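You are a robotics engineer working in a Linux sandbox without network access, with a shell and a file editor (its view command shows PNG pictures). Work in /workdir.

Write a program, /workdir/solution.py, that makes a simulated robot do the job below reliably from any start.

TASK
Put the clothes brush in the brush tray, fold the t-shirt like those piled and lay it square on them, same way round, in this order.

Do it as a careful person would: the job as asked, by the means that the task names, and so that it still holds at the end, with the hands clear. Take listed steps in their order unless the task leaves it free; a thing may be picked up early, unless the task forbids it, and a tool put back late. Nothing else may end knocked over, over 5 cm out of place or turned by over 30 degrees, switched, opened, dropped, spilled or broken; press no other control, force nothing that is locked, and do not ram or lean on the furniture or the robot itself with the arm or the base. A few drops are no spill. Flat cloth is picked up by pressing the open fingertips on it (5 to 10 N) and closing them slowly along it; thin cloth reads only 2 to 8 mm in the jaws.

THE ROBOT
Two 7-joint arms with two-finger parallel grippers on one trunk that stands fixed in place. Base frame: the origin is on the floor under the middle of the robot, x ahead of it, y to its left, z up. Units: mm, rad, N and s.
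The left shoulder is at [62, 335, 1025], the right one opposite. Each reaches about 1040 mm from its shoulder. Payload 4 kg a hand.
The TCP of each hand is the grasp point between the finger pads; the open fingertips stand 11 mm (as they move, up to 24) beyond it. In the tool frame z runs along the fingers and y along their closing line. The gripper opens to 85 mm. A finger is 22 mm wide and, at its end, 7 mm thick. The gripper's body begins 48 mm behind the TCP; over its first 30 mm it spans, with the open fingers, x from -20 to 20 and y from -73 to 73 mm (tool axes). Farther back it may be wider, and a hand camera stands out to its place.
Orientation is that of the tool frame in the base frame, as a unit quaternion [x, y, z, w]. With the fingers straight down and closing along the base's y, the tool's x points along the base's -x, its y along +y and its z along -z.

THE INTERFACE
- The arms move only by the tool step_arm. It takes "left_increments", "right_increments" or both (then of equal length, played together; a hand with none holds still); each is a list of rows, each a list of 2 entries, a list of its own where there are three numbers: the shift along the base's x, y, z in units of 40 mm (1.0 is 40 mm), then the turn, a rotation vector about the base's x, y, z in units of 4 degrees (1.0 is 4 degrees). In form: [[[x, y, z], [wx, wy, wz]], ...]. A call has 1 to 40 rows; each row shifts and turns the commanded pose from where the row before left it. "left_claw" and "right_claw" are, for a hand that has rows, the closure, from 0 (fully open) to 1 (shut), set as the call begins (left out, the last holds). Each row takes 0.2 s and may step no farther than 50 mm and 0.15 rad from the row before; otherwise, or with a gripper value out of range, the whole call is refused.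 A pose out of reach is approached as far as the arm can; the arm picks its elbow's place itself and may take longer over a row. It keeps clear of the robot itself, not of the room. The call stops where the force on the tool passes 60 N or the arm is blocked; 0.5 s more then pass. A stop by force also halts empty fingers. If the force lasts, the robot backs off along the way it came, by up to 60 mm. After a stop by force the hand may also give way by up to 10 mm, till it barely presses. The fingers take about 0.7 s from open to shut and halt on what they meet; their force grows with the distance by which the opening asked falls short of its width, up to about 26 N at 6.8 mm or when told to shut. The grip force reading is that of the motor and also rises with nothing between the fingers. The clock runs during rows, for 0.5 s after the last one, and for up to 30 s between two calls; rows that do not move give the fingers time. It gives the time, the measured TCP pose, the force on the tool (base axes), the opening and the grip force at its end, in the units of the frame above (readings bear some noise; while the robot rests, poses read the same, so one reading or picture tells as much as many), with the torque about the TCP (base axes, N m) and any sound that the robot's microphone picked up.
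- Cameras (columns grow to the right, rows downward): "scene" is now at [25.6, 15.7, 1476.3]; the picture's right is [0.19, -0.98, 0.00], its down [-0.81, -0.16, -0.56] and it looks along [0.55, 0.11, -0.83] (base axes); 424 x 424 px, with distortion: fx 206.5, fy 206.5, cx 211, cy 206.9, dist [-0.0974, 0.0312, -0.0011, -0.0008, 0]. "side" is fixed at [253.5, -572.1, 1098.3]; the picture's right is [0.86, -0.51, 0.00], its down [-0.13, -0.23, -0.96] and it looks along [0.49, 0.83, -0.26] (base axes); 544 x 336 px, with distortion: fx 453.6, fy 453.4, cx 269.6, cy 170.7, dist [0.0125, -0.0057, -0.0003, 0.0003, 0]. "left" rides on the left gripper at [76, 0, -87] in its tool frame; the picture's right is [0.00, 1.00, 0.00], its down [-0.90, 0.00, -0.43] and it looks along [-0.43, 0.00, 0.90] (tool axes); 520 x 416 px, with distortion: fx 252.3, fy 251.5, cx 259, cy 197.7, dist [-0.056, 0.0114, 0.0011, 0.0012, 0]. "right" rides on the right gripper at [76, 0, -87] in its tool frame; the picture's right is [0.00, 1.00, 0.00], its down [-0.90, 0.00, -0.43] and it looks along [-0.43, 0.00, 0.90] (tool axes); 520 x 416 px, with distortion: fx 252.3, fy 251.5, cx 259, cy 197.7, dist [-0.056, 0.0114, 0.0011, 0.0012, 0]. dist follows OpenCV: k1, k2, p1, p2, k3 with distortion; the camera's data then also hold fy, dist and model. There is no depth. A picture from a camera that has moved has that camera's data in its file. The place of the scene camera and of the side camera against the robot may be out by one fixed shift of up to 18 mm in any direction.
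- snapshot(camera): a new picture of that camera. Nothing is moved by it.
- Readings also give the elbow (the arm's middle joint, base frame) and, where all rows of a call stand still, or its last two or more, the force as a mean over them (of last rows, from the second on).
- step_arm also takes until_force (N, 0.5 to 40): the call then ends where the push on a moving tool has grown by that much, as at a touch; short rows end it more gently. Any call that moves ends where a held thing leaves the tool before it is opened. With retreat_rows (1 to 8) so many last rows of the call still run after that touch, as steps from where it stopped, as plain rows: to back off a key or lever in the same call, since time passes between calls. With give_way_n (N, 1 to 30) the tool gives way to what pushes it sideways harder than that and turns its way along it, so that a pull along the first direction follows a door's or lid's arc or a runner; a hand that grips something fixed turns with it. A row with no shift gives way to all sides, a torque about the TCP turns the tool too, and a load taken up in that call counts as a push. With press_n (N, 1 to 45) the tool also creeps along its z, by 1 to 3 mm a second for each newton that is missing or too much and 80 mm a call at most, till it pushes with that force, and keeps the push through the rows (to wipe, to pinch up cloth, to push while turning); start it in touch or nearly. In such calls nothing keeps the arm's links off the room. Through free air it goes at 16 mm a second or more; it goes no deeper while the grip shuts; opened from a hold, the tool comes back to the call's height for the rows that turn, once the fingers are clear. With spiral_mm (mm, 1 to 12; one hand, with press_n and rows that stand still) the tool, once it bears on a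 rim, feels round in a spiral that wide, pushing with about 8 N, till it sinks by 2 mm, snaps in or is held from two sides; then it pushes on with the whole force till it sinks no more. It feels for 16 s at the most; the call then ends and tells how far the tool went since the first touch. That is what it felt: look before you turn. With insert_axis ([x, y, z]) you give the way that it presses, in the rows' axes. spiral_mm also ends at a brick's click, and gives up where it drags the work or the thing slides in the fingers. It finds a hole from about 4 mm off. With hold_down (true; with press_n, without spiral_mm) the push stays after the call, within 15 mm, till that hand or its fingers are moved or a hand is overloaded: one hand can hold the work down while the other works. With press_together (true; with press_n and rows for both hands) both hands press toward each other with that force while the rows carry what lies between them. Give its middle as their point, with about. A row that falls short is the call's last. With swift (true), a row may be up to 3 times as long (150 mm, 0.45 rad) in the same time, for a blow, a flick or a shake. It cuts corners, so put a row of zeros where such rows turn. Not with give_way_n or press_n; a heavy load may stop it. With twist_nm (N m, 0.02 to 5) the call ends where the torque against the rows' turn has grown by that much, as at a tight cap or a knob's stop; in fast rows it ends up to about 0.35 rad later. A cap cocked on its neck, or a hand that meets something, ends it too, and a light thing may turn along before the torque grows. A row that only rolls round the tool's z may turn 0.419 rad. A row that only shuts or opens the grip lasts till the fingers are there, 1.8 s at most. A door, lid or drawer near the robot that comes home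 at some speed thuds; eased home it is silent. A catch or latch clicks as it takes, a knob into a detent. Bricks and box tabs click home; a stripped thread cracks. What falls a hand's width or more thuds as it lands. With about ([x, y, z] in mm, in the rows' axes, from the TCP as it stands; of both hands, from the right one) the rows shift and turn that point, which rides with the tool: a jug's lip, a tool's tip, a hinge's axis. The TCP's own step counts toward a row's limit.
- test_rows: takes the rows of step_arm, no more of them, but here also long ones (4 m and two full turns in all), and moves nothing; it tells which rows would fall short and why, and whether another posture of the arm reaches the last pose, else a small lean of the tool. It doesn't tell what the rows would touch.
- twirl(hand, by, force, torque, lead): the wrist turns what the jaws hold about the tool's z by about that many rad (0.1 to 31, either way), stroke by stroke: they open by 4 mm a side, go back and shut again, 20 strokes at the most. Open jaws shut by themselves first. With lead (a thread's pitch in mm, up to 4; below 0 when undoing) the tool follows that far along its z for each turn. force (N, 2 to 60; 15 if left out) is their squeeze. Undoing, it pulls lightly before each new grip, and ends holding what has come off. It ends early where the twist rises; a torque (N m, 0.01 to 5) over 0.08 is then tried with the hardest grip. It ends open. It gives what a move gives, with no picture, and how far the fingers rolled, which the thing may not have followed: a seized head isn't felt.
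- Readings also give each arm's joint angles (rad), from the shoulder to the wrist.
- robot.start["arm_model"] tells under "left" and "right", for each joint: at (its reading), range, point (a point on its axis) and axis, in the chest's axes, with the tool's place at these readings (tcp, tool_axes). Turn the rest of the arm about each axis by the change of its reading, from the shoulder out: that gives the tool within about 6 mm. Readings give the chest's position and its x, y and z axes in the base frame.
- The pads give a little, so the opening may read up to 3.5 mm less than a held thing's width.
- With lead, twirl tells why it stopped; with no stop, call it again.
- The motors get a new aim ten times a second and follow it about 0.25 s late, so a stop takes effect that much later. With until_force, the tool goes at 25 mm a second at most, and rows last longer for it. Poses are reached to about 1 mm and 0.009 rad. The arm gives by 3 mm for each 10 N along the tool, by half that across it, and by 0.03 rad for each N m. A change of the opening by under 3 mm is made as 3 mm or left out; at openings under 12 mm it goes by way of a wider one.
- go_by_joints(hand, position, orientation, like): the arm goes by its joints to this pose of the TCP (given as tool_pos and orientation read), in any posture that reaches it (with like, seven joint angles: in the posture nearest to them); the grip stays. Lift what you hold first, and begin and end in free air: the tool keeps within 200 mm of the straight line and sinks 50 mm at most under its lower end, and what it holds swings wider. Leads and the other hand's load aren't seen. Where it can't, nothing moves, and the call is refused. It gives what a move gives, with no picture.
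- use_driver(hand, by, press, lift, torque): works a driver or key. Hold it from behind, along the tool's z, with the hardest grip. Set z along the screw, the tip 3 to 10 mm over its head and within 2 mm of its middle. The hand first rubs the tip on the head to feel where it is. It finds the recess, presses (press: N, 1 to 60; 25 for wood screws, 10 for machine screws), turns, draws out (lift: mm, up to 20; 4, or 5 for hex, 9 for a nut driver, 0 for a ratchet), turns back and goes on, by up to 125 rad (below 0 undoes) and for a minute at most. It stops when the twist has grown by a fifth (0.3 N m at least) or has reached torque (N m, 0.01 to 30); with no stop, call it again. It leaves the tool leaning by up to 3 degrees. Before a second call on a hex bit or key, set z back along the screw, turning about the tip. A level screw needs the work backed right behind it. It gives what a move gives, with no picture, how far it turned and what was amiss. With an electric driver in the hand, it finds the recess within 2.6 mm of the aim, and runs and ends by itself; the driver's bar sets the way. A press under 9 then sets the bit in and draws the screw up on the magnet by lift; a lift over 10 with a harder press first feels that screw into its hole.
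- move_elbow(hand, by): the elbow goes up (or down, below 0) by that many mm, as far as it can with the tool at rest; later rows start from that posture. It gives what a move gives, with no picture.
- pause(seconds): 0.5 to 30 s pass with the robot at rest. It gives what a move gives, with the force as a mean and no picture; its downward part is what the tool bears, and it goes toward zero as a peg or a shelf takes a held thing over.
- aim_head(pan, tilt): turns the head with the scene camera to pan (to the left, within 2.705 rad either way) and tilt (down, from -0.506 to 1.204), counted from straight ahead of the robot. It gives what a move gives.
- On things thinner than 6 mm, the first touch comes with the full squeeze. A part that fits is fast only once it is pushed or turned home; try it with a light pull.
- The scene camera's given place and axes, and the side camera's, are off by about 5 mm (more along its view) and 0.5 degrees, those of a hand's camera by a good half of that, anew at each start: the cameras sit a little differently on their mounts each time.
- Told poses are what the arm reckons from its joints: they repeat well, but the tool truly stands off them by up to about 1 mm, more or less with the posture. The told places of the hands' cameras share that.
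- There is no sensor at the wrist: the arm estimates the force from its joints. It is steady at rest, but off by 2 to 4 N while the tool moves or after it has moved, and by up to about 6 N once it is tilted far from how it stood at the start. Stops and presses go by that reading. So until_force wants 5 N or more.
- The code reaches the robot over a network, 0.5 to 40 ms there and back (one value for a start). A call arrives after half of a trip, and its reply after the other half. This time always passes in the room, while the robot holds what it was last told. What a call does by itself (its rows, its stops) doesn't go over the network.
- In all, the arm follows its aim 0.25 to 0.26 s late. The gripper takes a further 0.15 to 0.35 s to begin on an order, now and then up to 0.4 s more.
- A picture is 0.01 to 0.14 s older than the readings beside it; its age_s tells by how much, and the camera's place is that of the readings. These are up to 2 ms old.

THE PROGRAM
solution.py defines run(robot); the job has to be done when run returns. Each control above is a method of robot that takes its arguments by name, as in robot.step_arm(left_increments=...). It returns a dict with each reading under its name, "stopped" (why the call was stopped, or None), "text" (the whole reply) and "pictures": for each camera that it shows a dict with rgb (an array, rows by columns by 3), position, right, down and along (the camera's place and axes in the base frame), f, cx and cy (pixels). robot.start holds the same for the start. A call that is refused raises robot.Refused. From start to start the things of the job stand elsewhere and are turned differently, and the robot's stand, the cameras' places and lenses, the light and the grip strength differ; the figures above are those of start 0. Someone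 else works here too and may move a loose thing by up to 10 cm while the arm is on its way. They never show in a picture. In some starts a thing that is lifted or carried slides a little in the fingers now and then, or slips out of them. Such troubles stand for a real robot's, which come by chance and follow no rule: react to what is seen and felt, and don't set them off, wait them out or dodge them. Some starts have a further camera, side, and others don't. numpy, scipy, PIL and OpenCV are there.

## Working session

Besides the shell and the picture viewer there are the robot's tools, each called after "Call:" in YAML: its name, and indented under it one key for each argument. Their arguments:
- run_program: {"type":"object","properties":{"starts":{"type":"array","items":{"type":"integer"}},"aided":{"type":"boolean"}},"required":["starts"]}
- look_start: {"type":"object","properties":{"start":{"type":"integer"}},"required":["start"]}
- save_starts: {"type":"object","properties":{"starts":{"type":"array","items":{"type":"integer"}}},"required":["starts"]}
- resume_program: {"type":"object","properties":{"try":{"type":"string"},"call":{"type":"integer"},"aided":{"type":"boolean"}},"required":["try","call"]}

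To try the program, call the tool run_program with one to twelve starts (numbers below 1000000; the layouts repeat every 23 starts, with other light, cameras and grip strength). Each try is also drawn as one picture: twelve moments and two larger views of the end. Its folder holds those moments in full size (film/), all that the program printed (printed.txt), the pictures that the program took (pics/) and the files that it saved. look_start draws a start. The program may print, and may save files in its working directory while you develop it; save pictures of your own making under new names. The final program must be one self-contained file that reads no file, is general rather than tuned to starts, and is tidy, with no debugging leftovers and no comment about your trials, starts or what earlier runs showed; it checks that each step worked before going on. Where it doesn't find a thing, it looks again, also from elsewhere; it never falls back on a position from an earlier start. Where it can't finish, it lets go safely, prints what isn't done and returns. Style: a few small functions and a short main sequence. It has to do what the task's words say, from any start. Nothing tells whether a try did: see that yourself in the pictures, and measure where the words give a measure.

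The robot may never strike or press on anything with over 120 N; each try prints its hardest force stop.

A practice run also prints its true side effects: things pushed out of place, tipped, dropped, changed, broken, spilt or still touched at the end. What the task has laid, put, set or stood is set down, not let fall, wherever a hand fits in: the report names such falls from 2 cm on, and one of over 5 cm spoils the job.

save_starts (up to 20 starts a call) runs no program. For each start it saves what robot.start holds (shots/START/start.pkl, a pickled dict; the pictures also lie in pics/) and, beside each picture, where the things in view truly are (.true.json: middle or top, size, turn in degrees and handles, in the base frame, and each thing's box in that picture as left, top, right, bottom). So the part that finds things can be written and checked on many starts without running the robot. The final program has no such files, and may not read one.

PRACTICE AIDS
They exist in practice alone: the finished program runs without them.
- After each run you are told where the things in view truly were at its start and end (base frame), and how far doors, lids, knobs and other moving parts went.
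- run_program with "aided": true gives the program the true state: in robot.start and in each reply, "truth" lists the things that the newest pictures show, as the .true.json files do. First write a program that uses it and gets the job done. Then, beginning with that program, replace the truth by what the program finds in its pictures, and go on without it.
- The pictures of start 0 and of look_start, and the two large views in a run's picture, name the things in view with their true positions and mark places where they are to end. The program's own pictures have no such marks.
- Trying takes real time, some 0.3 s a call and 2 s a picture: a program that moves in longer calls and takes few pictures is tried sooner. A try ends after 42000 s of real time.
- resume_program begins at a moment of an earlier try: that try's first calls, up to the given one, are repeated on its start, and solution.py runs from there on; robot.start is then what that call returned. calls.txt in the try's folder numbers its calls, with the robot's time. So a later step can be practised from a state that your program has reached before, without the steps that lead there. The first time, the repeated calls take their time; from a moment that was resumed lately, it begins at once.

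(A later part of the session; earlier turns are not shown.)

View /workdir/pics/f.png

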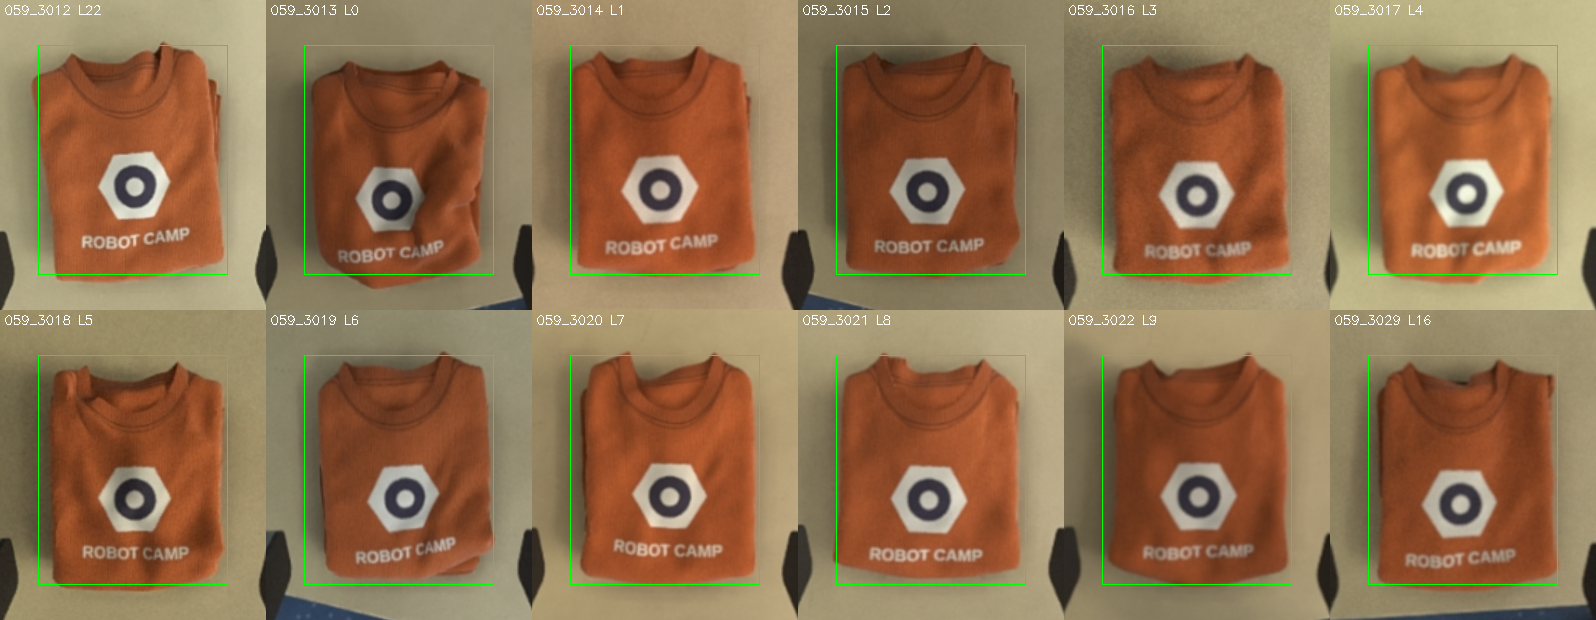

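```bash
cd /workdir && cmp solution.py dev/solution_059.py && echo same; ls runs | tail -14; for d in runs/059_*; do echo $d $(wc -l < $d/calls.txt) "printed: $(wc -c < $d/printed.txt)"; done; ls runs/059_start3013 runs/059_start3013/film; cat solution.py
```

```text
same
057_start78
058_start3006
059_start3012
059_start3013
059_start3014
059_start3015
059_start3016
059_start3017
059_start3018
059_start3019
059_start3020
059_start3021
059_start3022
059_start3029
runs/059_start3012 105 printed: 0
runs/059_start3013 98 printed: 0
runs/059_start3014 97 printed: 0
runs/059_start3015 90 printed: 0
runs/059_start3016 90 printed: 0
runs/059_start3017 111 printed: 0
runs/059_start3018 97 printed: 0
runs/059_start3019 110 printed: 0
runs/059_start3020 97 printed: 0
runs/059_start3021 107 printed: 0
runs/059_start3022 92 printed: 0
runs/059_start3029 104 printed: 0
runs/059_start3013:
calls.txt
film
film.png
pics
printed.txt
solution.py

runs/059_start3013/film:
00_0s.png
01_19s.png
02_38s.png
03_50s.png
04_64s.png
05_79s.png
06_96s.png
07_111s.png
08_125s.png
09_140s.png
10_165s.png
11_188s.png
"""Put the clothes brush in its tray, fold the t-shirt and lay it on the pile.

Lengths are in mm and angles in degrees. Each thing has a frame on the table:
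u runs along it (for a shirt, toward the collar), v to its left, h upward.
"""
from collections import namedtuple
from contextlib import suppress
from functools import partial

import cv2
import numpy as np
from scipy.ndimage import gaussian_filter1d
from scipy.spatial.transform import Rotation

TABLE_Z = 740.0
HANDS = ("left", "right")
SHOULDER = {"left": np.array([62, 335, 1025]), "right": np.array([62, -335, 1025])}
ROOMY_POSTURE = [0.6, 0.6, 1.0, 1.6, -0.6, 1.0, 0.6]
WRIST_BEHIND_TCP = 309.5
WRIST_RANGE = (275, 712)
FULL_OPENING = 85


class NotDone(Exception):
    """A step has failed and can't be put right."""


def turn(axis, degrees):
    return Rotation.from_euler(axis, degrees, degrees=True)


class Frame:
    """A place and a heading on the table top."""

    def __init__(self, origin, yaw):
        self.origin = np.array([origin[0], origin[1], TABLE_Z])
        self.yaw = (yaw + 180) % 360 - 180
        self.axes = turn("z", yaw)

    def point(self, u, v=0, h=0):
        return self.origin + np.stack(np.broadcast_arrays(u, v, h), -1) @ self.axes.as_matrix().T

    def local(self, point):
        return self.axes.inv().apply(point - self.origin)

    def distance(self, other):
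        return np.linalg.norm(other.origin - self.origin)

    def toward(self, other, share):
        return Frame(self.origin + (other.origin - self.origin) * share,
                     self.yaw + (other.yaw - self.yaw) * share)


# ---------------------------------------------------------------- seeing

# Half of a symmetric outline as (u, v), its height, and the u of the print on it.
Shape = namedtuple("Shape", "name colour half_outline height logo")
BRUSH = Shape("brush", "wood", [(-64, 17), (64, 17)], 24, None)     # slim enough to fit it on its side too
TRAY = Shape("tray", "blue", [(-88, 48), (88, 48)], 24, None)
SHIRT = Shape("t-shirt", "cloth", [(0, 166), (262, 166), (249, 203), (338, 257), (403, 146),
                                   (445, 54), (433, 20)], 2, 300)
STRIP = Shape("folded strip", "cloth", [(0, 87), (423, 87), (443, 54), (431, 20)], 6, 300)
PILE = Shape("pile", "cloth", [(-111, 65), (-100, 83), (86, 91), (106, 52), (97, 20)], 31, -33)
TOP_HEIGHT = 57         # of the pile with the t-shirt on it


def colour_mask(picture, colour):
    """Tell colours by their ratios against the table's, whatever the light."""
    level = np.log(cv2.GaussianBlur(picture["rgb"].astype(np.float32), (0, 0), 0.7) + 4)
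    red, yellow = level[..., 0] - level[..., 1], level[..., 1] - level[..., 2]
    table = (abs(red - 0.08) < 0.22) & (yellow > 0.05) & (level[..., 1] > np.median(level[..., 1]))
    if table.any():
        red, yellow = red - np.median(red[table]), yellow - np.median(yellow[table])
    return {"cloth": red > 0.33,
            "wood": (red > 0.12) & (red < 0.38) & (yellow > 0.05),
            "blue": yellow < -0.54}[colour]


def sample(picture, image, points):
    """What an image made from the picture holds at points in the base frame; 0 out of view."""
    rays = points - picture["position"]
    depth = np.maximum(rays @ picture["along"], 1)
    x, y = rays @ picture["right"] / depth, rays @ picture["down"] / depth
    k1, k2, p1, p2, k3 = picture.get("dist", [0] * 5)
    r2 = np.minimum(x * x + y * y, 3)
    radial = 1 + k1 * r2 + k2 * r2 ** 2 + k3 * r2 ** 3
    x, y = (x * radial + 2 * p1 * x * y + p2 * (r2 + 2 * x * x),
            y * radial + 2 * p2 * x * y + p1 * (r2 + 2 * y * y))
    cols = np.where(r2 < 3, picture["f"] * x + picture["cx"], -9)
    rows = np.where(r2 < 3, picture.get("fy", picture["f"]) * y + picture["cy"], -9)
    return cv2.remap(image, cols.astype(np.float32), rows.astype(np.float32), cv2.INTER_LINEAR)


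def top_view(picture, colour, points):
    """For points in the base frame: 1 where the colour shows, -1 where not, 0 out of view."""
    return sample(picture, colour_mask(picture, colour).astype(np.float32) * 2 - 1, points)


def template(shape, yaw, cell, half):
    """The outline, turned by yaw, as weights: positive just inside it, negative just outside."""
    outline = np.array(shape.half_outline + [(u, -v) for u, v in shape.half_outline[::-1]])
    frame = Frame((0, 0), yaw)

    def pixels(u, v):
        return np.round((frame.point(u, v)[..., 1::-1] / cell + half) * 16).astype(np.int32)

    inside = cv2.fillPoly(np.zeros((2 * half + 1,) * 2, np.uint8), [pixels(*outline.T)], 1, shift=4)
    if shape.logo is not None:
        cv2.circle(inside, pixels(shape.logo, 0).tolist(), int(35 / cell * 16), 0, -1, shift=4)
    distances = (cv2.distanceTransform(side, cv2.DIST_L2, 5) * cell for side in (inside, 1 - inside))
    inner, outer = (np.minimum(distance, 10) * (distance < 22) for distance in distances)
    return (inner / inner.sum() - outer / outer.sum()) / 2


def best_match(picture, shape, centre, reach, yaws, cell):
    """The best fit (1 is perfect) within reach of centre, and the shape's frame there."""
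    half = int((np.linalg.norm(shape.half_outline, axis=1).max() + 25) / cell)
    steps = np.arange(-(reach // cell) - half, reach // cell + half + 1) * cell
    grid = Frame(centre, 0).point(steps[:, None], steps, shape.height)
    view = top_view(picture, shape.colour, grid)
    fits = []
    for yaw in yaws:
        scores = cv2.matchTemplate(view, template(shape, yaw, cell, half), cv2.TM_CCORR)
        _, score, _, (col, row) = cv2.minMaxLoc(scores)
        fits.append((score, Frame(grid[row + half, col + half], yaw)))
    return max(fits, key=lambda fit: fit[0])


def locate(picture, shape, least=0.62):
    """The frame of the shape wherever it shows on the table, or None."""
    span = 90 if shape.logo is None else 180
    _, rough = best_match(picture, shape, (650, 200), 720, range(-span, span, 6), 6)
    score, frame = best_match(picture, shape, rough.origin, 24, rough.yaw + np.arange(-6, 6.1, 0.5), 1)
    return frame if score > least else None


def overhang(picture, pile):
    """How far cloth reaches out beyond the pile's far edge."""
    behind = pile.point(np.arange(110, 170)[:, None], np.arange(-100, 101), TOP_HEIGHT)
    return np.count_nonzero((top_view(picture, "cloth", behind) > 0).sum(1) > 15)


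def fine_lines(image):
    return cv2.GaussianBlur(image, (0, 0), 1.3) - cv2.GaussianBlur(image, (0, 0), 3.5)


def collar_halves(lines, vs):
    """The v of the neck's middle as the collar's left and right half, two dark arcs each, give it."""
    du, dv = np.mgrid[-70:1, -70:71]
    seam, edge = abs(np.hypot(du, dv) - 58.5) < 1.5, abs(np.hypot(du, 1.11 * dv) - 43.7) < 1.5
    arcs = -fine_lines(np.float32(seam | edge)) * (du < -12)
    fits = [cv2.matchTemplate(lines.clip(-0.01, 0.01), arcs * half, cv2.TM_CCORR) for half in (dv > 8, dv < -8)]
    row = sum(fit.max(1) for fit in fits).argmax()
    return [vs[70 + fit[row].argmax()] for fit in fits]


def see_collar(picture, pile):
    """The v of the pile's middle, of the collar on it, and of a pleat through that collar, or None."""
    vs = np.arange(-125, 126)
    points = pile.point(np.arange(-5, 126)[:, None], vs, TOP_HEIGHT)
    centre = np.average(vs, weights=(top_view(picture, "cloth", points[50:75]) > 0).mean(0) + 1e-6)
    lines = fine_lines(sample(picture, np.log(picture["rgb"].sum(-1, dtype=np.float32) + 12), points))
    left, right = collar_halves(lines, vs)
    collar = (left + right) / 2
    lengthwise = np.percentile(gaussian_filter1d(abs(cv2.blur(lines, (1, 15))), 4)[30:85], 35, axis=0)
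    pleats = lengthwise - np.interp(abs(vs - collar), [18, 33, 45, 50], [0.022, 0.045, 0.045, 1])
    if pleats.max() > 0:
        return centre, collar, vs[pleats.argmax()]
    return centre, collar, collar if right - left > 14 else None


# ---------------------------------------------------------------- moving

def hand_pose(frame, u, v, h, lean=0, side=0, opening=0):
    """The TCP pose with the fingertips at (u, v, h), pointing by lean toward +u, by side toward +v."""
    axes = frame.axes * turn("x", side) * turn("y", -lean) * turn("x", 180)
    beyond = np.interp(opening, [0, 42, 65, 85], [24, 22.6, 18, 11])
    return frame.point(u, v, h) - axes.apply([0, 0, beyond]), axes


def in_reach(hand, pose):
    wrist = pose[0] - pose[1].apply([0, 0, WRIST_BEHIND_TCP])
    return WRIST_RANGE[0] < np.linalg.norm(wrist - SHOULDER[hand]) < WRIST_RANGE[1]


def first_in_reach(hand, poses):
    for pose in poses:
        if in_reach(hand, pose):
            return pose
    raise NotDone(f"the {hand} hand can't reach its work")


def eased(hand, pose):
    """The pose, swung about the fingertips toward the shoulder as far as the arm needs."""
    position, axes = pose
    fingers = axes.apply([0, 0, 24])
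    axis = np.cross(fingers, position - SHOULDER[hand])
    swings = Rotation.from_rotvec(np.outer(np.arange(0, 1.4, 0.01), axis / np.linalg.norm(axis)))
    return first_in_reach(hand, ((position + fingers - s.apply(fingers), s * axes) for s in swings))


class Arms:
    """Moves the hands through poses and keeps the newest readings."""

    def __init__(self, robot):
        self.robot, self.reading = robot, robot.start
        self.aim = {hand: self.pose(hand) for hand in HANDS}
        self.camera_shift = {hand: np.zeros(3) for hand in HANDS}

    def pose(self, hand):
        return (np.array(self.reading[f"{hand}_tool_pos"], float),
                Rotation.from_quat(self.reading[f"{hand}_orientation"]))

    def opening(self, hand):
        return self.reading[f"{hand}_grip_width"]

    def picture(self, hand):
        picture = dict(self.robot.snapshot(camera=hand)["pictures"][hand])
        picture["position"] = picture["position"] + self.pose(hand)[1].apply(self.camera_shift[hand])
        return picture

    def rows(self, ways, step, turn_step):
        """Rows of step_arm that take the hands together through their lists of poses."""
        rows, before = {hand: [] for hand in ways}, [self.aim[hand] for hand in ways]
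        for poses in zip(*ways.values()):
            legs = [(b[0] - a[0], (b[1] * a[1].inv()).as_rotvec()) for a, b in zip(before, poses)]
            count = 1 + int(max(max(np.linalg.norm(shift) / step, np.linalg.norm(twist) / turn_step)
                                for shift, twist in legs))
            for hand, (shift, twist) in zip(ways, legs):
                rows[hand] += [[(shift / count / 40).tolist(), np.degrees(twist / count / 4).tolist()]] * count
            before = poses
        return rows

    def move(self, ways, step=48, turn_step=0.13, opening=None, checked=True, **options):
        """Move; False if the robot stopped early, at a touch or because it lost what it held."""
        rows = self.rows(ways, step, turn_step)
        if opening is not None:
            options.update({f"{hand}_claw": 1 - opening / FULL_OPENING for hand in ways})
        for first in range(0, max(map(len, rows.values())), 40):
            part = {f"{hand}_increments": rows[hand][first:first + 40] for hand in ways}
            self.reading = self.robot.step_arm(**part, **options)
            if self.reading["stopped"]:
                break
        checked = checked and not self.reading["stopped"]
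        for hand, poses in ways.items():
            miss = np.linalg.norm(self.pose(hand)[0] - poses[-1][0])
            self.aim[hand] = poses[-1] if checked and miss < 8 else self.pose(hand)
        if checked and any(np.linalg.norm(self.aim[hand][0] - ways[hand][-1][0]) > 20 for hand in ways):
            raise NotDone("an arm fell short of its pose")
        return not self.reading["stopped"]

    def swing(self, hand, pose):
        """Go to a pose by the joints, into a posture that leaves them all room to turn."""
        self.reading = self.robot.go_by_joints(hand=hand, position=pose[0].tolist(),
                                               orientation=pose[1].as_quat().tolist(), like=ROOMY_POSTURE)
        self.aim[hand] = self.pose(hand)

    def look_from(self, hand, pose):
        """Take an empty hand to a pose, unwinding its arm if need be, and take a picture."""
        try:
            self.move({hand: [pose]}, opening=FULL_OPENING)
        except NotDone:
            self.swing(hand, pose)
        joints = self.reading[f"{hand}_joint angles"]
        if joints[1] < 0 or max(np.abs(joints[:5:2])) > 2.4:
            self.swing(hand, pose)
        return self.picture(hand)

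    def grip(self, hands, opening, rows=1, **options):
        self.move({hand: [self.aim[hand]] * rows for hand in hands},
                  opening=opening, checked=not options, **options)

    def rise(self, hands, by, step=30, **options):
        """Go straight up. A press leaves the robot's aim too deep, so the pose is read anew."""
        return self.move({hand: [(self.aim[hand][0] + [0, 0, by], self.aim[hand][1])] for hand in hands},
                         step, checked=False, **options)


# ---------------------------------------------------------------- finding

# Where each hand overlooks its side of the table, as (y, heading).
LOOKOUTS = {"left": [(440, 0), (250, 0), (620, 20)], "right": [(-200, 0), (-380, -10), (-150, 35)]}


def lookout_pose(y, heading):
    return hand_pose(Frame((540, y), heading), 0, 0, 370, lean=30)


def close_view(hand, shape, frame, heading):
    """The pose that holds the hand's camera over a thing, or as near to that as the arm gets."""
    middle = frame.point(np.mean([min(shape.half_outline)[0], max(shape.half_outline)[0]]))
    height = 280 if shape.colour == "cloth" else 170
    spots = (middle + (SHOULDER[hand] - middle) * share for share in np.arange(0, 0.5, 0.01))
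    return first_in_reach(hand, (hand_pose(Frame(spot, heading), -45, 0, height, lean=30) for spot in spots))


def find(arms, hand, shape, near=None):
    """Look closely at a thing; if it isn't near its last place, search from the lookouts."""
    lookouts = list(LOOKOUTS[hand])
    for _ in range(8):
        if not near and not lookouts:
            break
        pose = close_view(hand, shape, near, near.yaw) if near else lookout_pose(*lookouts.pop(0))
        seen = locate(arms.look_from(hand, pose), shape)
        if seen and near and seen.distance(near) < 30:
            return seen
        near = seen
    raise NotDone(f"the {shape.name} can't be found")


def calibrate_camera(arms, hand, shape):
    """See a thing under two headings: the mismatch tells how far the camera sits off its place."""
    frame, views = find(arms, hand, shape), []
    for heading in (-35, 65):
        picture = arms.look_from(hand, close_view(hand, shape, frame, heading))
        views.append((locate(picture, shape), turn("z", heading).as_matrix()[:2, :2]))
    (first, first_turn), (second, second_turn) = views
    if first and second and first.distance(second) < 25:
        shift = second_turn @ np.linalg.solve(second_turn - first_turn, (first.origin - second.origin)[:2])
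        arms.camera_shift[hand] = arms.pose(hand)[1].inv().apply([*shift, 0])
    return frame


# ---------------------------------------------------------------- the brush

def brush_pose(frame, h, lean):
    return hand_pose(frame, 0, 0, h, lean)


def pick_brush(arms, brush, lean):
    """Take the brush by its sides, if it still lies there. True if it is in the hand."""
    arms.move({"right": [brush_pose(brush, 90, lean)]})
    seen = locate(arms.picture("right"), BRUSH)
    if not seen or seen.distance(brush) > 8:
        return False
    arms.move({"right": [brush_pose(brush, 55, lean)]}, step=15, opening=62)
    arms.move({"right": [brush_pose(brush, 11, lean)]}, step=10, until_force=8)
    arms.grip(["right"], 0)
    return 22 < arms.opening("right") < 48


def set_brush_down(arms, place, lean):
    """Carry the brush low to a place and lower it till it touches. False if it lands on something high."""
    def height():
        return arms.pose("right")[0][2] - brush_pose(place, 0, lean)[0][2]

    grasp = height()
    if arms.rise(["right"], 42) and arms.move({"right": [brush_pose(place, grasp + 42, lean)]}, step=30):
        arms.move({"right": [brush_pose(place, 9, lean)]}, step=5, until_force=5)
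        return height() < grasp + 20
    return True


def stow_brush(arms):
    tray, brush = calibrate_camera(arms, "right", TRAY), None
    for _ in range(6):
        brush = find(arms, "right", BRUSH, brush or tray)
        tray = find(arms, "right", TRAY, tray)
        if all(abs(tray.local(brush.point([-60, 60]))).max(0) < [80, 30, 1]):
            arms.move({"right": [lookout_pose(*LOOKOUTS["right"][0])]})
            return
        lean = next((a for a in range(15, 45)
                     if all(in_reach("right", brush_pose(f, 90, a)) for f in (brush, tray))), 45)
        if pick_brush(arms, brush, lean) and not set_brush_down(arms, tray, lean):
            set_brush_down(arms, brush, lean)
        arms.grip(["right"], 50)
        arms.rise(["right"], 80)
    raise NotDone("the brush doesn't stay in its tray")


# ---------------------------------------------------------------- the t-shirt

SIDE_FOLD = (90, 89)    # from the middle line to the side folds, at the shoulder and at the hem
HALF_FOLD = 208         # from the hem to the cross fold
BITE = 42               # how much cloth the fingers gather for a side fold
# The hands' way as they trail the hanging shirt's left side over the table and then lay its front
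# back over that: (v, h) at the shoulder, (v, h) at the hem, tilt.
SIDE_LAY = [((-125, 338), (-125, 335), -22), ((-40, 245), (-45, 240), -12), ((163, 160), (150, 160), 10),
            ((95, 165), (95, 160), 10), ((53, 133), (58, 128), 10), ((10, 60), (9, 59), 0),
            ((-61, 12), (-60, 12), 0)]
# The fingers gather the strip twice, first with its sleeves into a ridge, then into the jaws: u, openings.
GATHERS = [(HALF_FOLD + 9, (64, 42, 20)), (HALF_FOLD, (64, 42, 0))]
GATHER_TILT = 2         # lets the finger on the strip's thinner hem side bear too
HANG_HEIGHT = 168
# The hand's way as it draws the hanging strip onto the pile from behind: u, h.
PILE_LAY = [(110, 168), (75, 153), (44, 122), (7, 100), (-57, 60)]
# Where the right hand watches the pile from: clear of the left hand's work, and beside the far edge.
FAR_WATCH = hand_pose(Frame((560, -170), 62), 0, 0, 290, lean=70)
NEAR_WATCH = hand_pose(Frame((750, 260), 62), 0, 0, 250, lean=55)


def holds_cloth(arms, hands):
    return all(1 < arms.opening(hand) < 20 for hand in hands)


def carry(arms, ways, step, turn_step=0.13):
    if not (arms.move(ways, step, turn_step) and holds_cloth(arms, ways)):
        raise NotDone("the t-shirt has left the fingers or caught on something")


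def on_side_fold(places, stretch=0):
    """Ways for both hands, the left at the shirt's shoulder and the right at its hem."""
    ways = {hand: [] for hand in HANDS}
    for frame, shoulder, hem, tilt in places:
        ways["left"].append(eased("left", hand_pose(frame, 403 + stretch, shoulder[0], shoulder[1] + 3, 44, tilt)))
        ways["right"].append(eased("right", hand_pose(frame, 25 - stretch, hem[0], hem[1] + 2.5, 35, tilt)))
    return ways


def over_side_fold(shirt, h, inward=0, tilt=0):
    return shirt, (inward - SIDE_FOLD[0], h), (inward - SIDE_FOLD[1], h), tilt


def hover(arms, shirt, h, hands=HANDS, **options):
    ways = on_side_fold([over_side_fold(shirt, h)])
    arms.move({hand: ways[hand] for hand in hands}, **options)


def approach_shirt(arms, shirt):
    """Bring both hands over the open shirt and see that it still lies there; returns its frame."""
    for _ in range(4):
        shirt = find(arms, "left", SHIRT, shirt)
        hover(arms, shirt, 150)
        seen = locate(arms.picture("right"), SHIRT, least=0.45)
        if seen and seen.distance(shirt) < 15:
            return shirt
        arms.move({"right": [lookout_pose(*LOOKOUTS["right"][0])]})
    raise NotDone("the t-shirt doesn't lie where it was seen")


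def pinch_side(arms, shirt):
    """Take the shirt up at both ends of its right side fold. Only a hand that stays empty tries again."""
    empty = HANDS
    for force in (7, 8, 9, 10):
        hover(arms, shirt, 40, empty, opening=BITE)
        hover(arms, shirt, 5, step=20)
        arms.grip(empty, 0, rows=2, press_n=force)
        hover(arms, shirt, 60 if holds_cloth(arms, HANDS) else 18, step=30, checked=False)
        empty = [hand for hand in HANDS if not holds_cloth(arms, [hand])]
        if not empty:
            return
    raise NotDone("the t-shirt can't be picked up")


def fold_sides(arms, shirt):
    """Let the shirt hang from one side fold and lay it down so that both sides come under it."""
    shirt = approach_shirt(arms, shirt)
    pinch_side(arms, shirt)
    middle = Frame(shirt.point(180), shirt.yaw + 62)
    strip = Frame(middle.point(-224), middle.yaw)
    carry(arms, on_side_fold(over_side_fold(shirt.toward(strip, k), 60 + 285 * k, -40 * k, -24 * k)
                             for k in np.arange(1, 9) / 8), step=48)
    carry(arms, on_side_fold([(strip, *place) for place in SIDE_LAY], stretch=2), step=28)
    arms.grip(HANDS, 25)
    arms.move(on_side_fold([over_side_fold(strip, 20, 1, -5), over_side_fold(strip, 120, -14, -20)], 2), step=30)
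    arms.move({"left": [close_view("left", STRIP, strip, strip.yaw)], "right": [FAR_WATCH]},
              opening=FULL_OPENING, checked=False)
    return strip


def on_cross_fold(point, yaw, h, tilt=0):
    """The left hand's pose on a level cross fold of a strip heading yaw, tilted about that fold."""
    tilts = sorted(range(95), key=lambda t: abs(t - tilt))
    return first_in_reach("left", (hand_pose(Frame(point, yaw - 90), 0, 0, h, side=t) for t in tilts))


def pinch_middle(arms, strip):
    """Take the strip up through all its layers where it is to be folded across; returns its frame."""
    for _ in range(3):
        strip = find(arms, "left", STRIP, strip)
        above = partial(on_cross_fold, strip.point(HALF_FOLD), strip.yaw)
        arms.move({"left": [above(100), above(35)]})
        for u, openings in GATHERS:
            position, axes = on_cross_fold(strip.point(u), strip.yaw, 8, GATHER_TILT)
            arms.move({"left": [(position + axes.apply([0, 0, 13]), axes)]}, step=15)
            for opening in openings:
                arms.grip(["left"], opening, rows=1 if opening else 2, press_n=7)
            arms.move({"left": [above(40 if opening else 50)]}, step=25, checked=False)
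            if opening:
                arms.grip(["left"], FULL_OPENING)
        if holds_cloth(arms, ["left"]):
            return strip
        arms.grip(["left"], FULL_OPENING)
        arms.rise(["left"], 50)
    raise NotDone("the t-shirt can't be picked up for its cross fold")


def follow_pile(pile, earlier, now):
    """The pile's frame, shifted if two pictures from one place show that it has been moved."""
    steps = np.arange(-260, 261, 4)
    old, new = (top_view(picture, "cloth", pile.point(steps[:, None], steps, PILE.height))
                for picture in (earlier, now))
    col, row = cv2.minMaxLoc(cv2.matchTemplate(new, old[30:-30, 30:-30], cv2.TM_CCORR))[3]
    moved = Frame(pile.point((row - 30) * 4, (col - 30) * 4), pile.yaw)
    return moved if moved.distance(pile) > 15 else pile


def over_pile(pile, u, h, tilt=50, v=0):
    return on_cross_fold(pile.point(u, v), pile.yaw, h, tilt)


def fold_onto_pile(arms, strip, pile):
    """Let the strip hang double and draw it onto the pile from behind; returns the pile's frame."""
    earlier = arms.picture("right")
    strip = pinch_middle(arms, strip)
    fold = strip.point(HALF_FOLD)
    carry(arms, {"left": [on_cross_fold(fold, strip.yaw, HANG_HEIGHT + 5)]}, step=25)
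    carry(arms, {"left": [on_cross_fold(fold, pile.yaw, HANG_HEIGHT + 5)]}, step=25, turn_step=0.08)
    u, v, _ = pile.local(fold)
    around = over_pile(pile, max(u + 40, 150), HANG_HEIGHT, v=0.85 * v)
    carry(arms, {"left": [around] + [over_pile(pile, 175, HANG_HEIGHT)] * 4}, step=26, turn_step=0.09)
    pile = follow_pile(pile, earlier, arms.picture("right"))
    for places in (PILE_LAY[:-1], PILE_LAY[-1:]):
        carry(arms, {"left": [over_pile(pile, *place) for place in places]}, step=22)
    return pile


def release_on_pile(arms, pile):
    """Draw the shirt on by what still hangs over the far edge, and slide the fingers off its fold."""
    arms.move({"right": [NEAR_WATCH]}, checked=False)
    further = min(overhang(arms.picture("right"), pile), 25)
    arms.move({"right": [FAR_WATCH]}, checked=False)
    u, h = PILE_LAY[-1]
    if further > 4:
        u -= further
        carry(arms, {"left": [over_pile(pile, u, h)]}, step=10)
    position, axes = arms.aim["left"]
    arms.move({"left": [(position + axes.apply([0, -20, 0]), axes)] * 3}, step=6, opening=55)
    arms.move({"left": [over_pile(pile, u - 73, 118, 38), over_pile(pile, -100, 180, 15)]}, step=35)


def stroke(arms, pile, u, v, h, shift, opening):
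    """Set the fingertips lightly on the top layer, either side of v; open them fully while shifting along v."""
    def pose(v, h, opening):
        return hand_pose(pile, u, v, h, lean, opening=opening)

    lean = next((a for a in range(60) if in_reach("left", hand_pose(pile, u + 15, v, 130, a))), 60)
    arms.move({"left": [pose(v, height, opening) for height in (130, h + 15, h)]}, step=30, opening=opening)
    for v, opening in np.linspace((v, opening), (v + shift, FULL_OPENING), 4)[1:]:
        arms.move({"left": [pose(v, h, opening)] * 2}, step=8, opening=opening)
    arms.move({"left": [pose(v, 130, opening)]}, step=30)


def smooth_top(arms, pile):
    """Spread the top layer till it lies flat, then draw it by its side till the collar is in the middle."""
    spreads = [(50, TOP_HEIGHT - 2), (72, TOP_HEIGHT - 4), (45, TOP_HEIGHT - 5)]
    for _ in range(6):
        centre, collar, pleat = see_collar(arms.look_from("left", hand_pose(pile, -10, 0, 150, lean=30)), pile)
        offset = collar - centre / 2
        if pleat is not None and spreads:
            u, h = spreads.pop(0)
            stroke(arms, pile, u, 0.8 * pleat, h, 0.2 * pleat - 0.4 * offset, 28)
        elif abs(offset) > 7:
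            side = np.sign(offset)
            stroke(arms, pile, 50, collar - 15 * side, TOP_HEIGHT - 2, -offset - 7 * side, FULL_OPENING)
        else:
            return


def pat_down(arms, pile):
    """Press the folded edges lightly down, so that they stay flat."""
    half = [(60, 72), (-5, 72), (-70, 70), (-84, 35)]
    spots = [(78, 0), *half, (-80, 0), *((u, -v) for u, v in half[::-1])]
    arms.move({"left": [on_cross_fold(pile.point(*spot), pile.yaw, TOP_HEIGHT + lift)
                        for spot in spots for lift in (46, 10, -2, -6, -6, 46)]}, step=40, opening=32)


def check_pile(arms, pile):
    picture = arms.look_from("left", close_view("left", PILE, pile, pile.yaw))
    top = locate(picture, PILE)
    if not top or top.distance(pile) > 20 or abs(top.yaw - pile.yaw) > 10:
        raise NotDone("the t-shirt doesn't lie square on the pile")
    centre, collar, pleat = see_collar(picture, pile)
    if abs(collar - centre) > 15 or pleat is not None:
        raise NotDone("the t-shirt's collar is pleated or off the middle")


# ---------------------------------------------------------------- the job

def let_go(arms):
    """Set down whatever is held, open the hands and lift them clear."""
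    holding = [hand for hand in HANDS if arms.reading[f"{hand}_grip_force"] > 3 and arms.opening(hand) > 1]
    if holding:
        drop = min(arms.aim[hand][0][2] for hand in holding) - TABLE_Z - 35
        arms.rise(holding, -max(drop, 0), step=10, until_force=6)
        arms.grip(holding, 55)
    for hand in HANDS:
        arms.rise([hand], max(TABLE_Z + 220 - arms.aim[hand][0][2], 0))


def run(robot):
    arms = Arms(robot)
    try:
        for hand in ("right", "left"):
            arms.swing(hand, lookout_pose(*LOOKOUTS[hand][0]))
        stow_brush(arms)
        shirt = locate(arms.picture("left"), SHIRT)
        pile = calibrate_camera(arms, "left", PILE)
        strip = fold_sides(arms, shirt)
        pile = find(arms, "left", PILE, pile)
        pile = fold_onto_pile(arms, strip, pile)
        release_on_pile(arms, pile)
        smooth_top(arms, pile)
        pat_down(arms, pile)
        check_pile(arms, pile)
    except (NotDone, robot.Refused) as trouble:
        print(f"Not done: {trouble}")
        with suppress(NotDone, robot.Refused):
            let_go(arms)
```

View /workdir/pics/f.png

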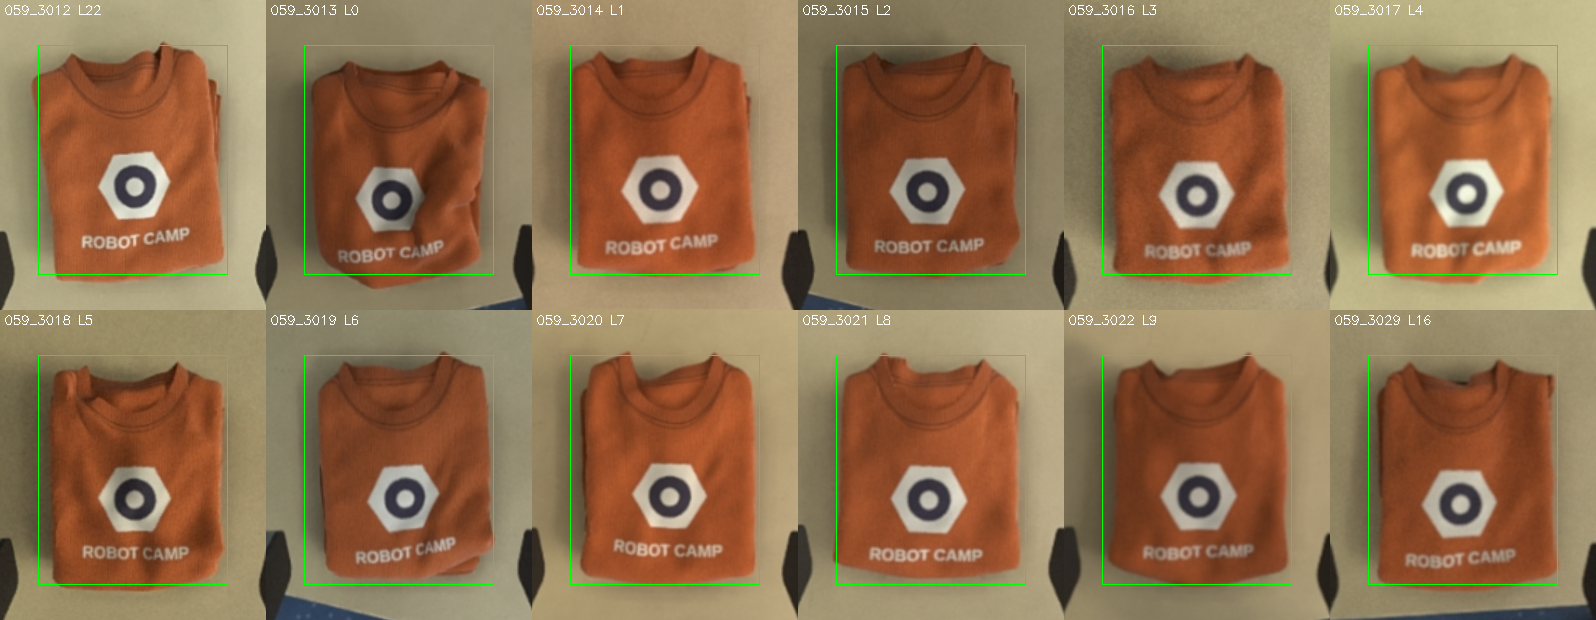

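```bash
cd /workdir && ls runs/059_start3013/pics; sed -n 1,200p runs/059_start3013/calls.txt | cut -c1-170 | tail -55; for s in 3012 3017 3019 3021 3029; do echo == $s; ls runs/059_start$s/pics | grep png | tr '\n' ' '; echo; done; ls dev; cat dev/fin4.py
```

```text
000_left.json
000_left.png
000_right.json
000_right.png
000_scene.json
000_scene.png
000_side.json
000_side.png
006_right.json
006_right.png
008_right.json
008_right.png
010_right.json
010_right.png
013_right.json
013_right.png
015_right.json
015_right.png
017_right.json
017_right.png
020_right.json
020_right.png
022_right.json
022_right.png
034_right.json
034_right.png
037_right.json
037_right.png
039_right.json
039_right.png
041_left.json
041_left.png
043_left.json
043_left.png
046_left.json
046_left.png
048_left.json
048_left.png
051_left.json
051_left.png
053_left.json
053_left.png
056_right.json
056_right.png
071_left.json
071_left.png
072_right.json
072_right.png
075_left.json
075_left.png
095_right.json
095_right.png
100_right.json
100_right.png
107_left.json
107_left.png
116_left.json
116_left.png
122_left.json
122_left.png
44 66.1 s snapshot
45 71.2 s step_arm
46 71.2 s snapshot
47 74.7 s step_arm
48 75.8 s step_arm
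49 78.7 s step_arm
50 80.4 s step_arm
51 84.2 s step_arm
52 90.1 s step_arm
53 91.5 s step_arm
54 93.2 s step_arm
55 95.8 s step_arm
56 100.1 s step_arm
57 100.2 s snapshot
58 100.5 s snapshot
59 104.7 s step_arm
60 104.8 s snapshot
61 110.1 s step_arm
62 111.2 s step_arm
63 112.6 s step_arm
64 114.3 s step_arm
65 115.7 s step_arm
66 116.6 s step_arm
67 118.1 s step_arm
68 119.3 s step_arm
69 120.8 s step_arm
70 122.5 s step_arm
71 124.7 s step_arm
72 125.6 s step_arm
73 127.5 s step_arm
74 131.6 s step_arm
75 137.2 s step_arm
76 137.2 s snapshot
77 139.6 s step_arm
78 140.9 s step_arm
79 144.2 s step_arm
80 144.3 s snapshot
81 147.7 s step_arm
82 148.4 s step_arm
83 150.1 s step_arm
84 152.3 s step_arm
85 155.4 s step_arm
86 155.5 s snapshot
87 157.8 s step_arm
88 159.3 s step_arm
89 160.2 s step_arm
90 161.7 s step_arm
91 162.8 s step_arm
92 165.1 s step_arm
93 165.1 s snapshot
94 173.7 s step_arm
95 182.4 s step_arm
96 184.3 s step_arm
97 187.5 s step_arm
98 187.5 s snapshot
== 3012
000_left.png 000_right.png 000_scene.png 000_side.png 006_right.png 008_right.png 010_right.png 013_right.png 015_right.png 017_right.png 020_right.png 022_right.png 034_right.png 037_right.png 039_right.png 041_left.png 043_left.png 046_left.png 048_left.png 051_left.png 053_left.png 056_right.png 070_left.png 071_right.png 073_left.png 094_right.png 098_right.png 106_left.png 114_left.png 121_left.png 128_left.png 
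== 3017
000_left.png 000_right.png 000_scene.png 000_side.png 006_right.png 008_right.png 010_right.png 013_right.png 015_right.png 017_right.png 020_right.png 022_right.png 034_right.png 037_right.png 039_right.png 041_left.png 043_left.png 046_left.png 048_left.png 051_left.png 053_left.png 056_right.png 072_left.png 073_right.png 075_left.png 096_right.png 100_right.png 106_left.png 115_left.png 122_left.png 130_left.png 137_left.png 
== 3019
000_left.png 000_right.png 000_scene.png 000_side.png 006_right.png 008_right.png 010_right.png 013_right.png 015_right.png 017_right.png 020_right.png 022_right.png 033_right.png 035_right.png 037_right.png 050_right.png 052_right.png 054_right.png 056_left.png 059_left.png 061_left.png 063_left.png 066_left.png 068_left.png 071_right.png 086_left.png 087_right.png 089_left.png 109_right.png 114_right.png 120_left.png 128_left.png 135_left.png 
== 3021
000_left.png 000_right.png 000_scene.png 000_side.png 006_right.png 008_right.png 010_right.png 013_right.png 015_right.png 018_right.png 020_right.png 022_right.png 025_right.png 037_right.png 040_right.png 042_right.png 044_left.png 046_left.png 049_left.png 051_left.png 054_left.png 056_left.png 059_right.png 073_left.png 074_right.png 076_left.png 097_right.png 101_right.png 109_left.png 117_left.png 124_left.png 131_left.png 
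== 3029
000_left.png 000_right.png 000_scene.png 000_side.png 006_right.png 008_right.png 011_right.png 013_right.png 016_right.png 018_right.png 021_right.png 023_right.png 035_right.png 038_right.png 040_right.png 042_left.png 045_left.png 047_left.png 049_left.png 052_left.png 054_left.png 057_right.png 073_left.png 074_right.png 076_left.png 096_right.png 101_right.png 107_left.png 115_left.png 123_left.png 130_left.png 
all.sh
br.py
col.py
col2.py
col3.py
col4.py
col5.py
e1.py
e10.py
e11.py
e2.py
e3.py
e4.py
e5.py
e6.py
e7.py
e8.py
e9.py
ease.py
ease2.py
far.py
fin.py
fin2.py
fin3.py
fin4.py
fin5.py
fin6.py
flaps.py
hang.py
jr.py
lib.py
look.py
mk.sh
mont.py
neck.py
piles.py
reach.py
rep.sh
route.py
seq.py
seq2.py
solution_046.py
solution_059.py
span.py
sum.py
sv.py
v1.py
v_dry.py
vis.py
wrap.py
x1.py
x2.py
x3.py
x4.py
x5.py
x6.py
import sys,glob,re,numpy as np,cv2,os,pickle
sys.path.insert(0,'dev'); from vis import *
# fin4 out cols k dirs : last k left pictures of each, rectified on the true pile
def pile(d):
    n=int(d.split('start')[1])%23
    if n==15: return n,715,646,20
    t=pickle.load(open(f'/workdir/looks/{n}.pkl','rb'))[1]['folded camp t-shirt771']; return n,t['centre'][0],t['centre'][1],t['yaw']+90
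if __name__=='__main__':
  out=sys.argv[1]; cols=int(sys.argv[2]); K=int(sys.argv[3]); ims=[]
  for d in sys.argv[4:]:
    n,x,y,a=pile(d); v=re.search(r'variant \d+ (.*)',open(d+'/log.txt').read()) if os.path.exists(d+'/log.txt') else None
    for f in sorted(glob.glob(d+'/pics/*_left.png'))[-K:]:
        c=load(f[:-4]); im=rect(c,797,(x,y),np.radians(a),(-150,160),(-133,133),1.0)[...,::-1].copy()
        cv2.rectangle(im,(int(133-94.5),int(160-114.5)),(int(133+94.5),int(160+114.5)),(0,255,0),1)
        cv2.putText(im,d[5:].replace('start','')+' L%d '%n+(v.group(1).replace(' ','') if v else ''),(4,14),0,0.42,(255,255,255),1)
        ims.append(im)
  while len(ims)%cols: ims.append(ims[0]*0)
  cv2.imwrite(out,np.vstack([np.hstack(ims[i:i+cols]) for i in range(0,len(ims),cols)]))
```

View /workdir/runs/059_start3013/film.png

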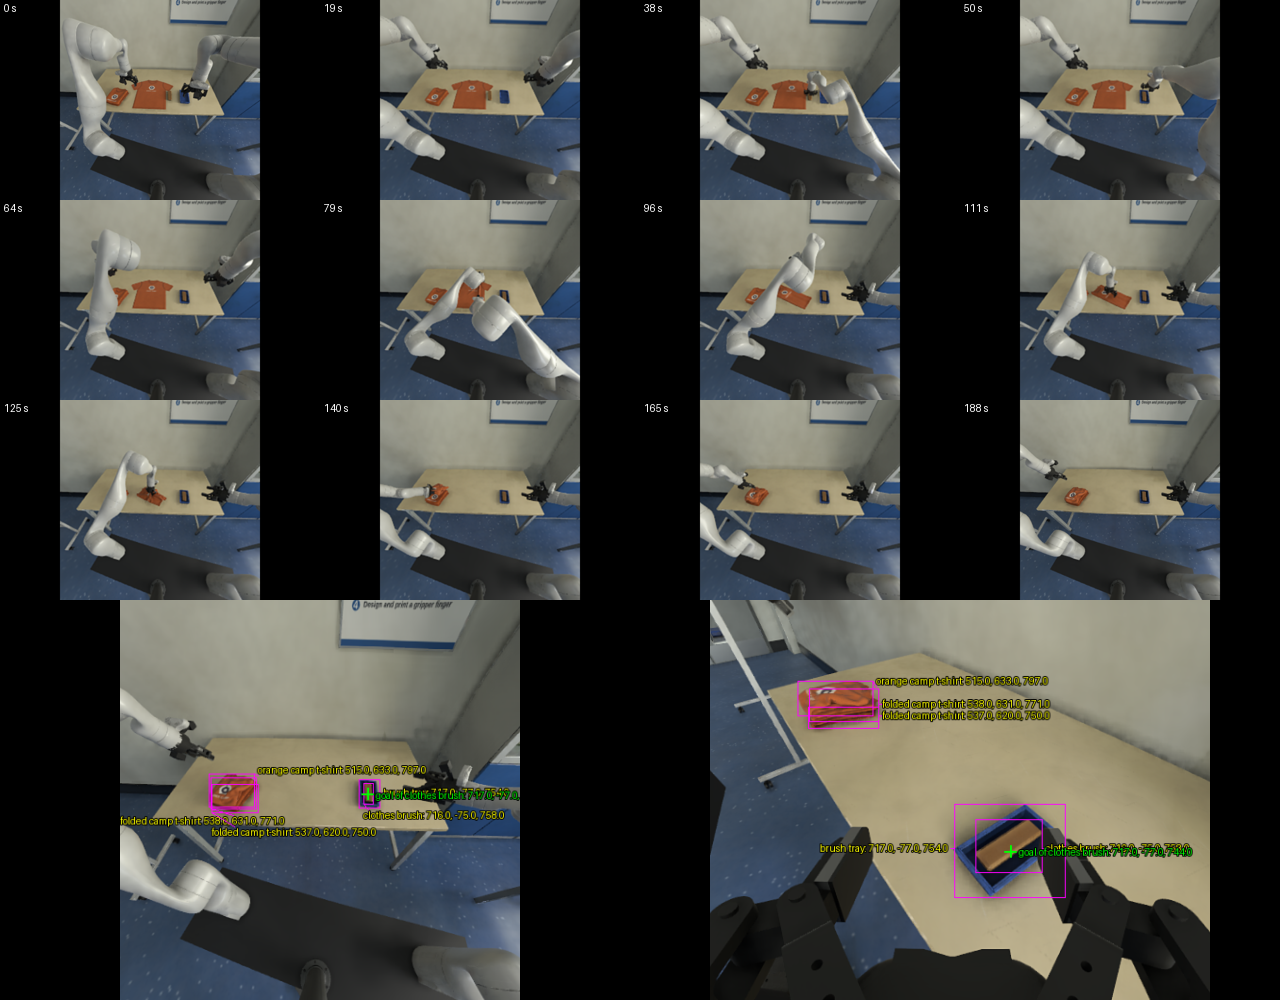

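```bash
cd /workdir && python3 - <<'E'
import cv2,numpy as np
def m(out,fs,cols):
    ims=[]
    for f in fs:
        im=cv2.imread(f); cv2.putText(im,f.split('/')[1][9:]+' '+f.split('/')[-1],(4,16),0,.5,(255,255,255),1); ims.append(im)
    while len(ims)%cols: ims.append(ims[0]*0)
    cv2.imwrite(out,np.vstack([np.hstack(ims[i:i+cols]) for i in range(0,len(ims),cols)]))
m('pics/a.png',[f'runs/059_start3013/pics/{n}.png' for n in '075_left 095_right 100_right 107_left 116_left 122_left'.split()],3)
m('pics/b.png',[f'runs/059_start3019/pics/{n}_right.png' for n in '017 022 033 037 050 052'.split()],3)
E
sed -n 15,48p runs/059_start3019/calls.txt; echo; sed -n 15,30p runs/059_start3015/calls.txt
```

```text
15 32.4 s step_arm
16 32.5 s snapshot
17 34.0 s step_arm
18 34.0 s snapshot
19 35.2 s step_arm
20 37.5 s step_arm
21 39.2 s step_arm
22 40.1 s step_arm
23 40.6 s step_arm
24 41.9 s step_arm
25 43.1 s step_arm
26 44.2 s step_arm
27 44.3 s snapshot
28 45.5 s step_arm
29 45.5 s snapshot
30 47.0 s step_arm
31 47.1 s snapshot
32 48.3 s step_arm
33 50.6 s step_arm
34 52.2 s step_arm
35 53.2 s step_arm
36 54.5 s step_arm
37 57.1 s step_arm
38 58.2 s step_arm
39 59.4 s step_arm
40 60.7 s step_arm
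41 60.7 s snapshot
42 62.2 s step_arm
43 62.3 s snapshot
44 63.1 s step_arm
45 63.2 s snapshot
46 64.9 s step_arm
47 64.9 s snapshot
48 66.7 s step_arm

15 29.0 s step_arm
16 29.0 s snapshot
17 30.5 s step_arm
18 30.5 s snapshot
19 31.7 s step_arm
20 34.0 s step_arm
21 35.2 s step_arm
22 36.3 s step_arm
23 38.0 s step_arm
24 40.5 s step_arm
25 41.4 s step_arm
26 42.6 s step_arm
27 44.0 s step_arm
28 44.0 s snapshot
29 46.1 s step_arm
30 46.1 s snapshot
```

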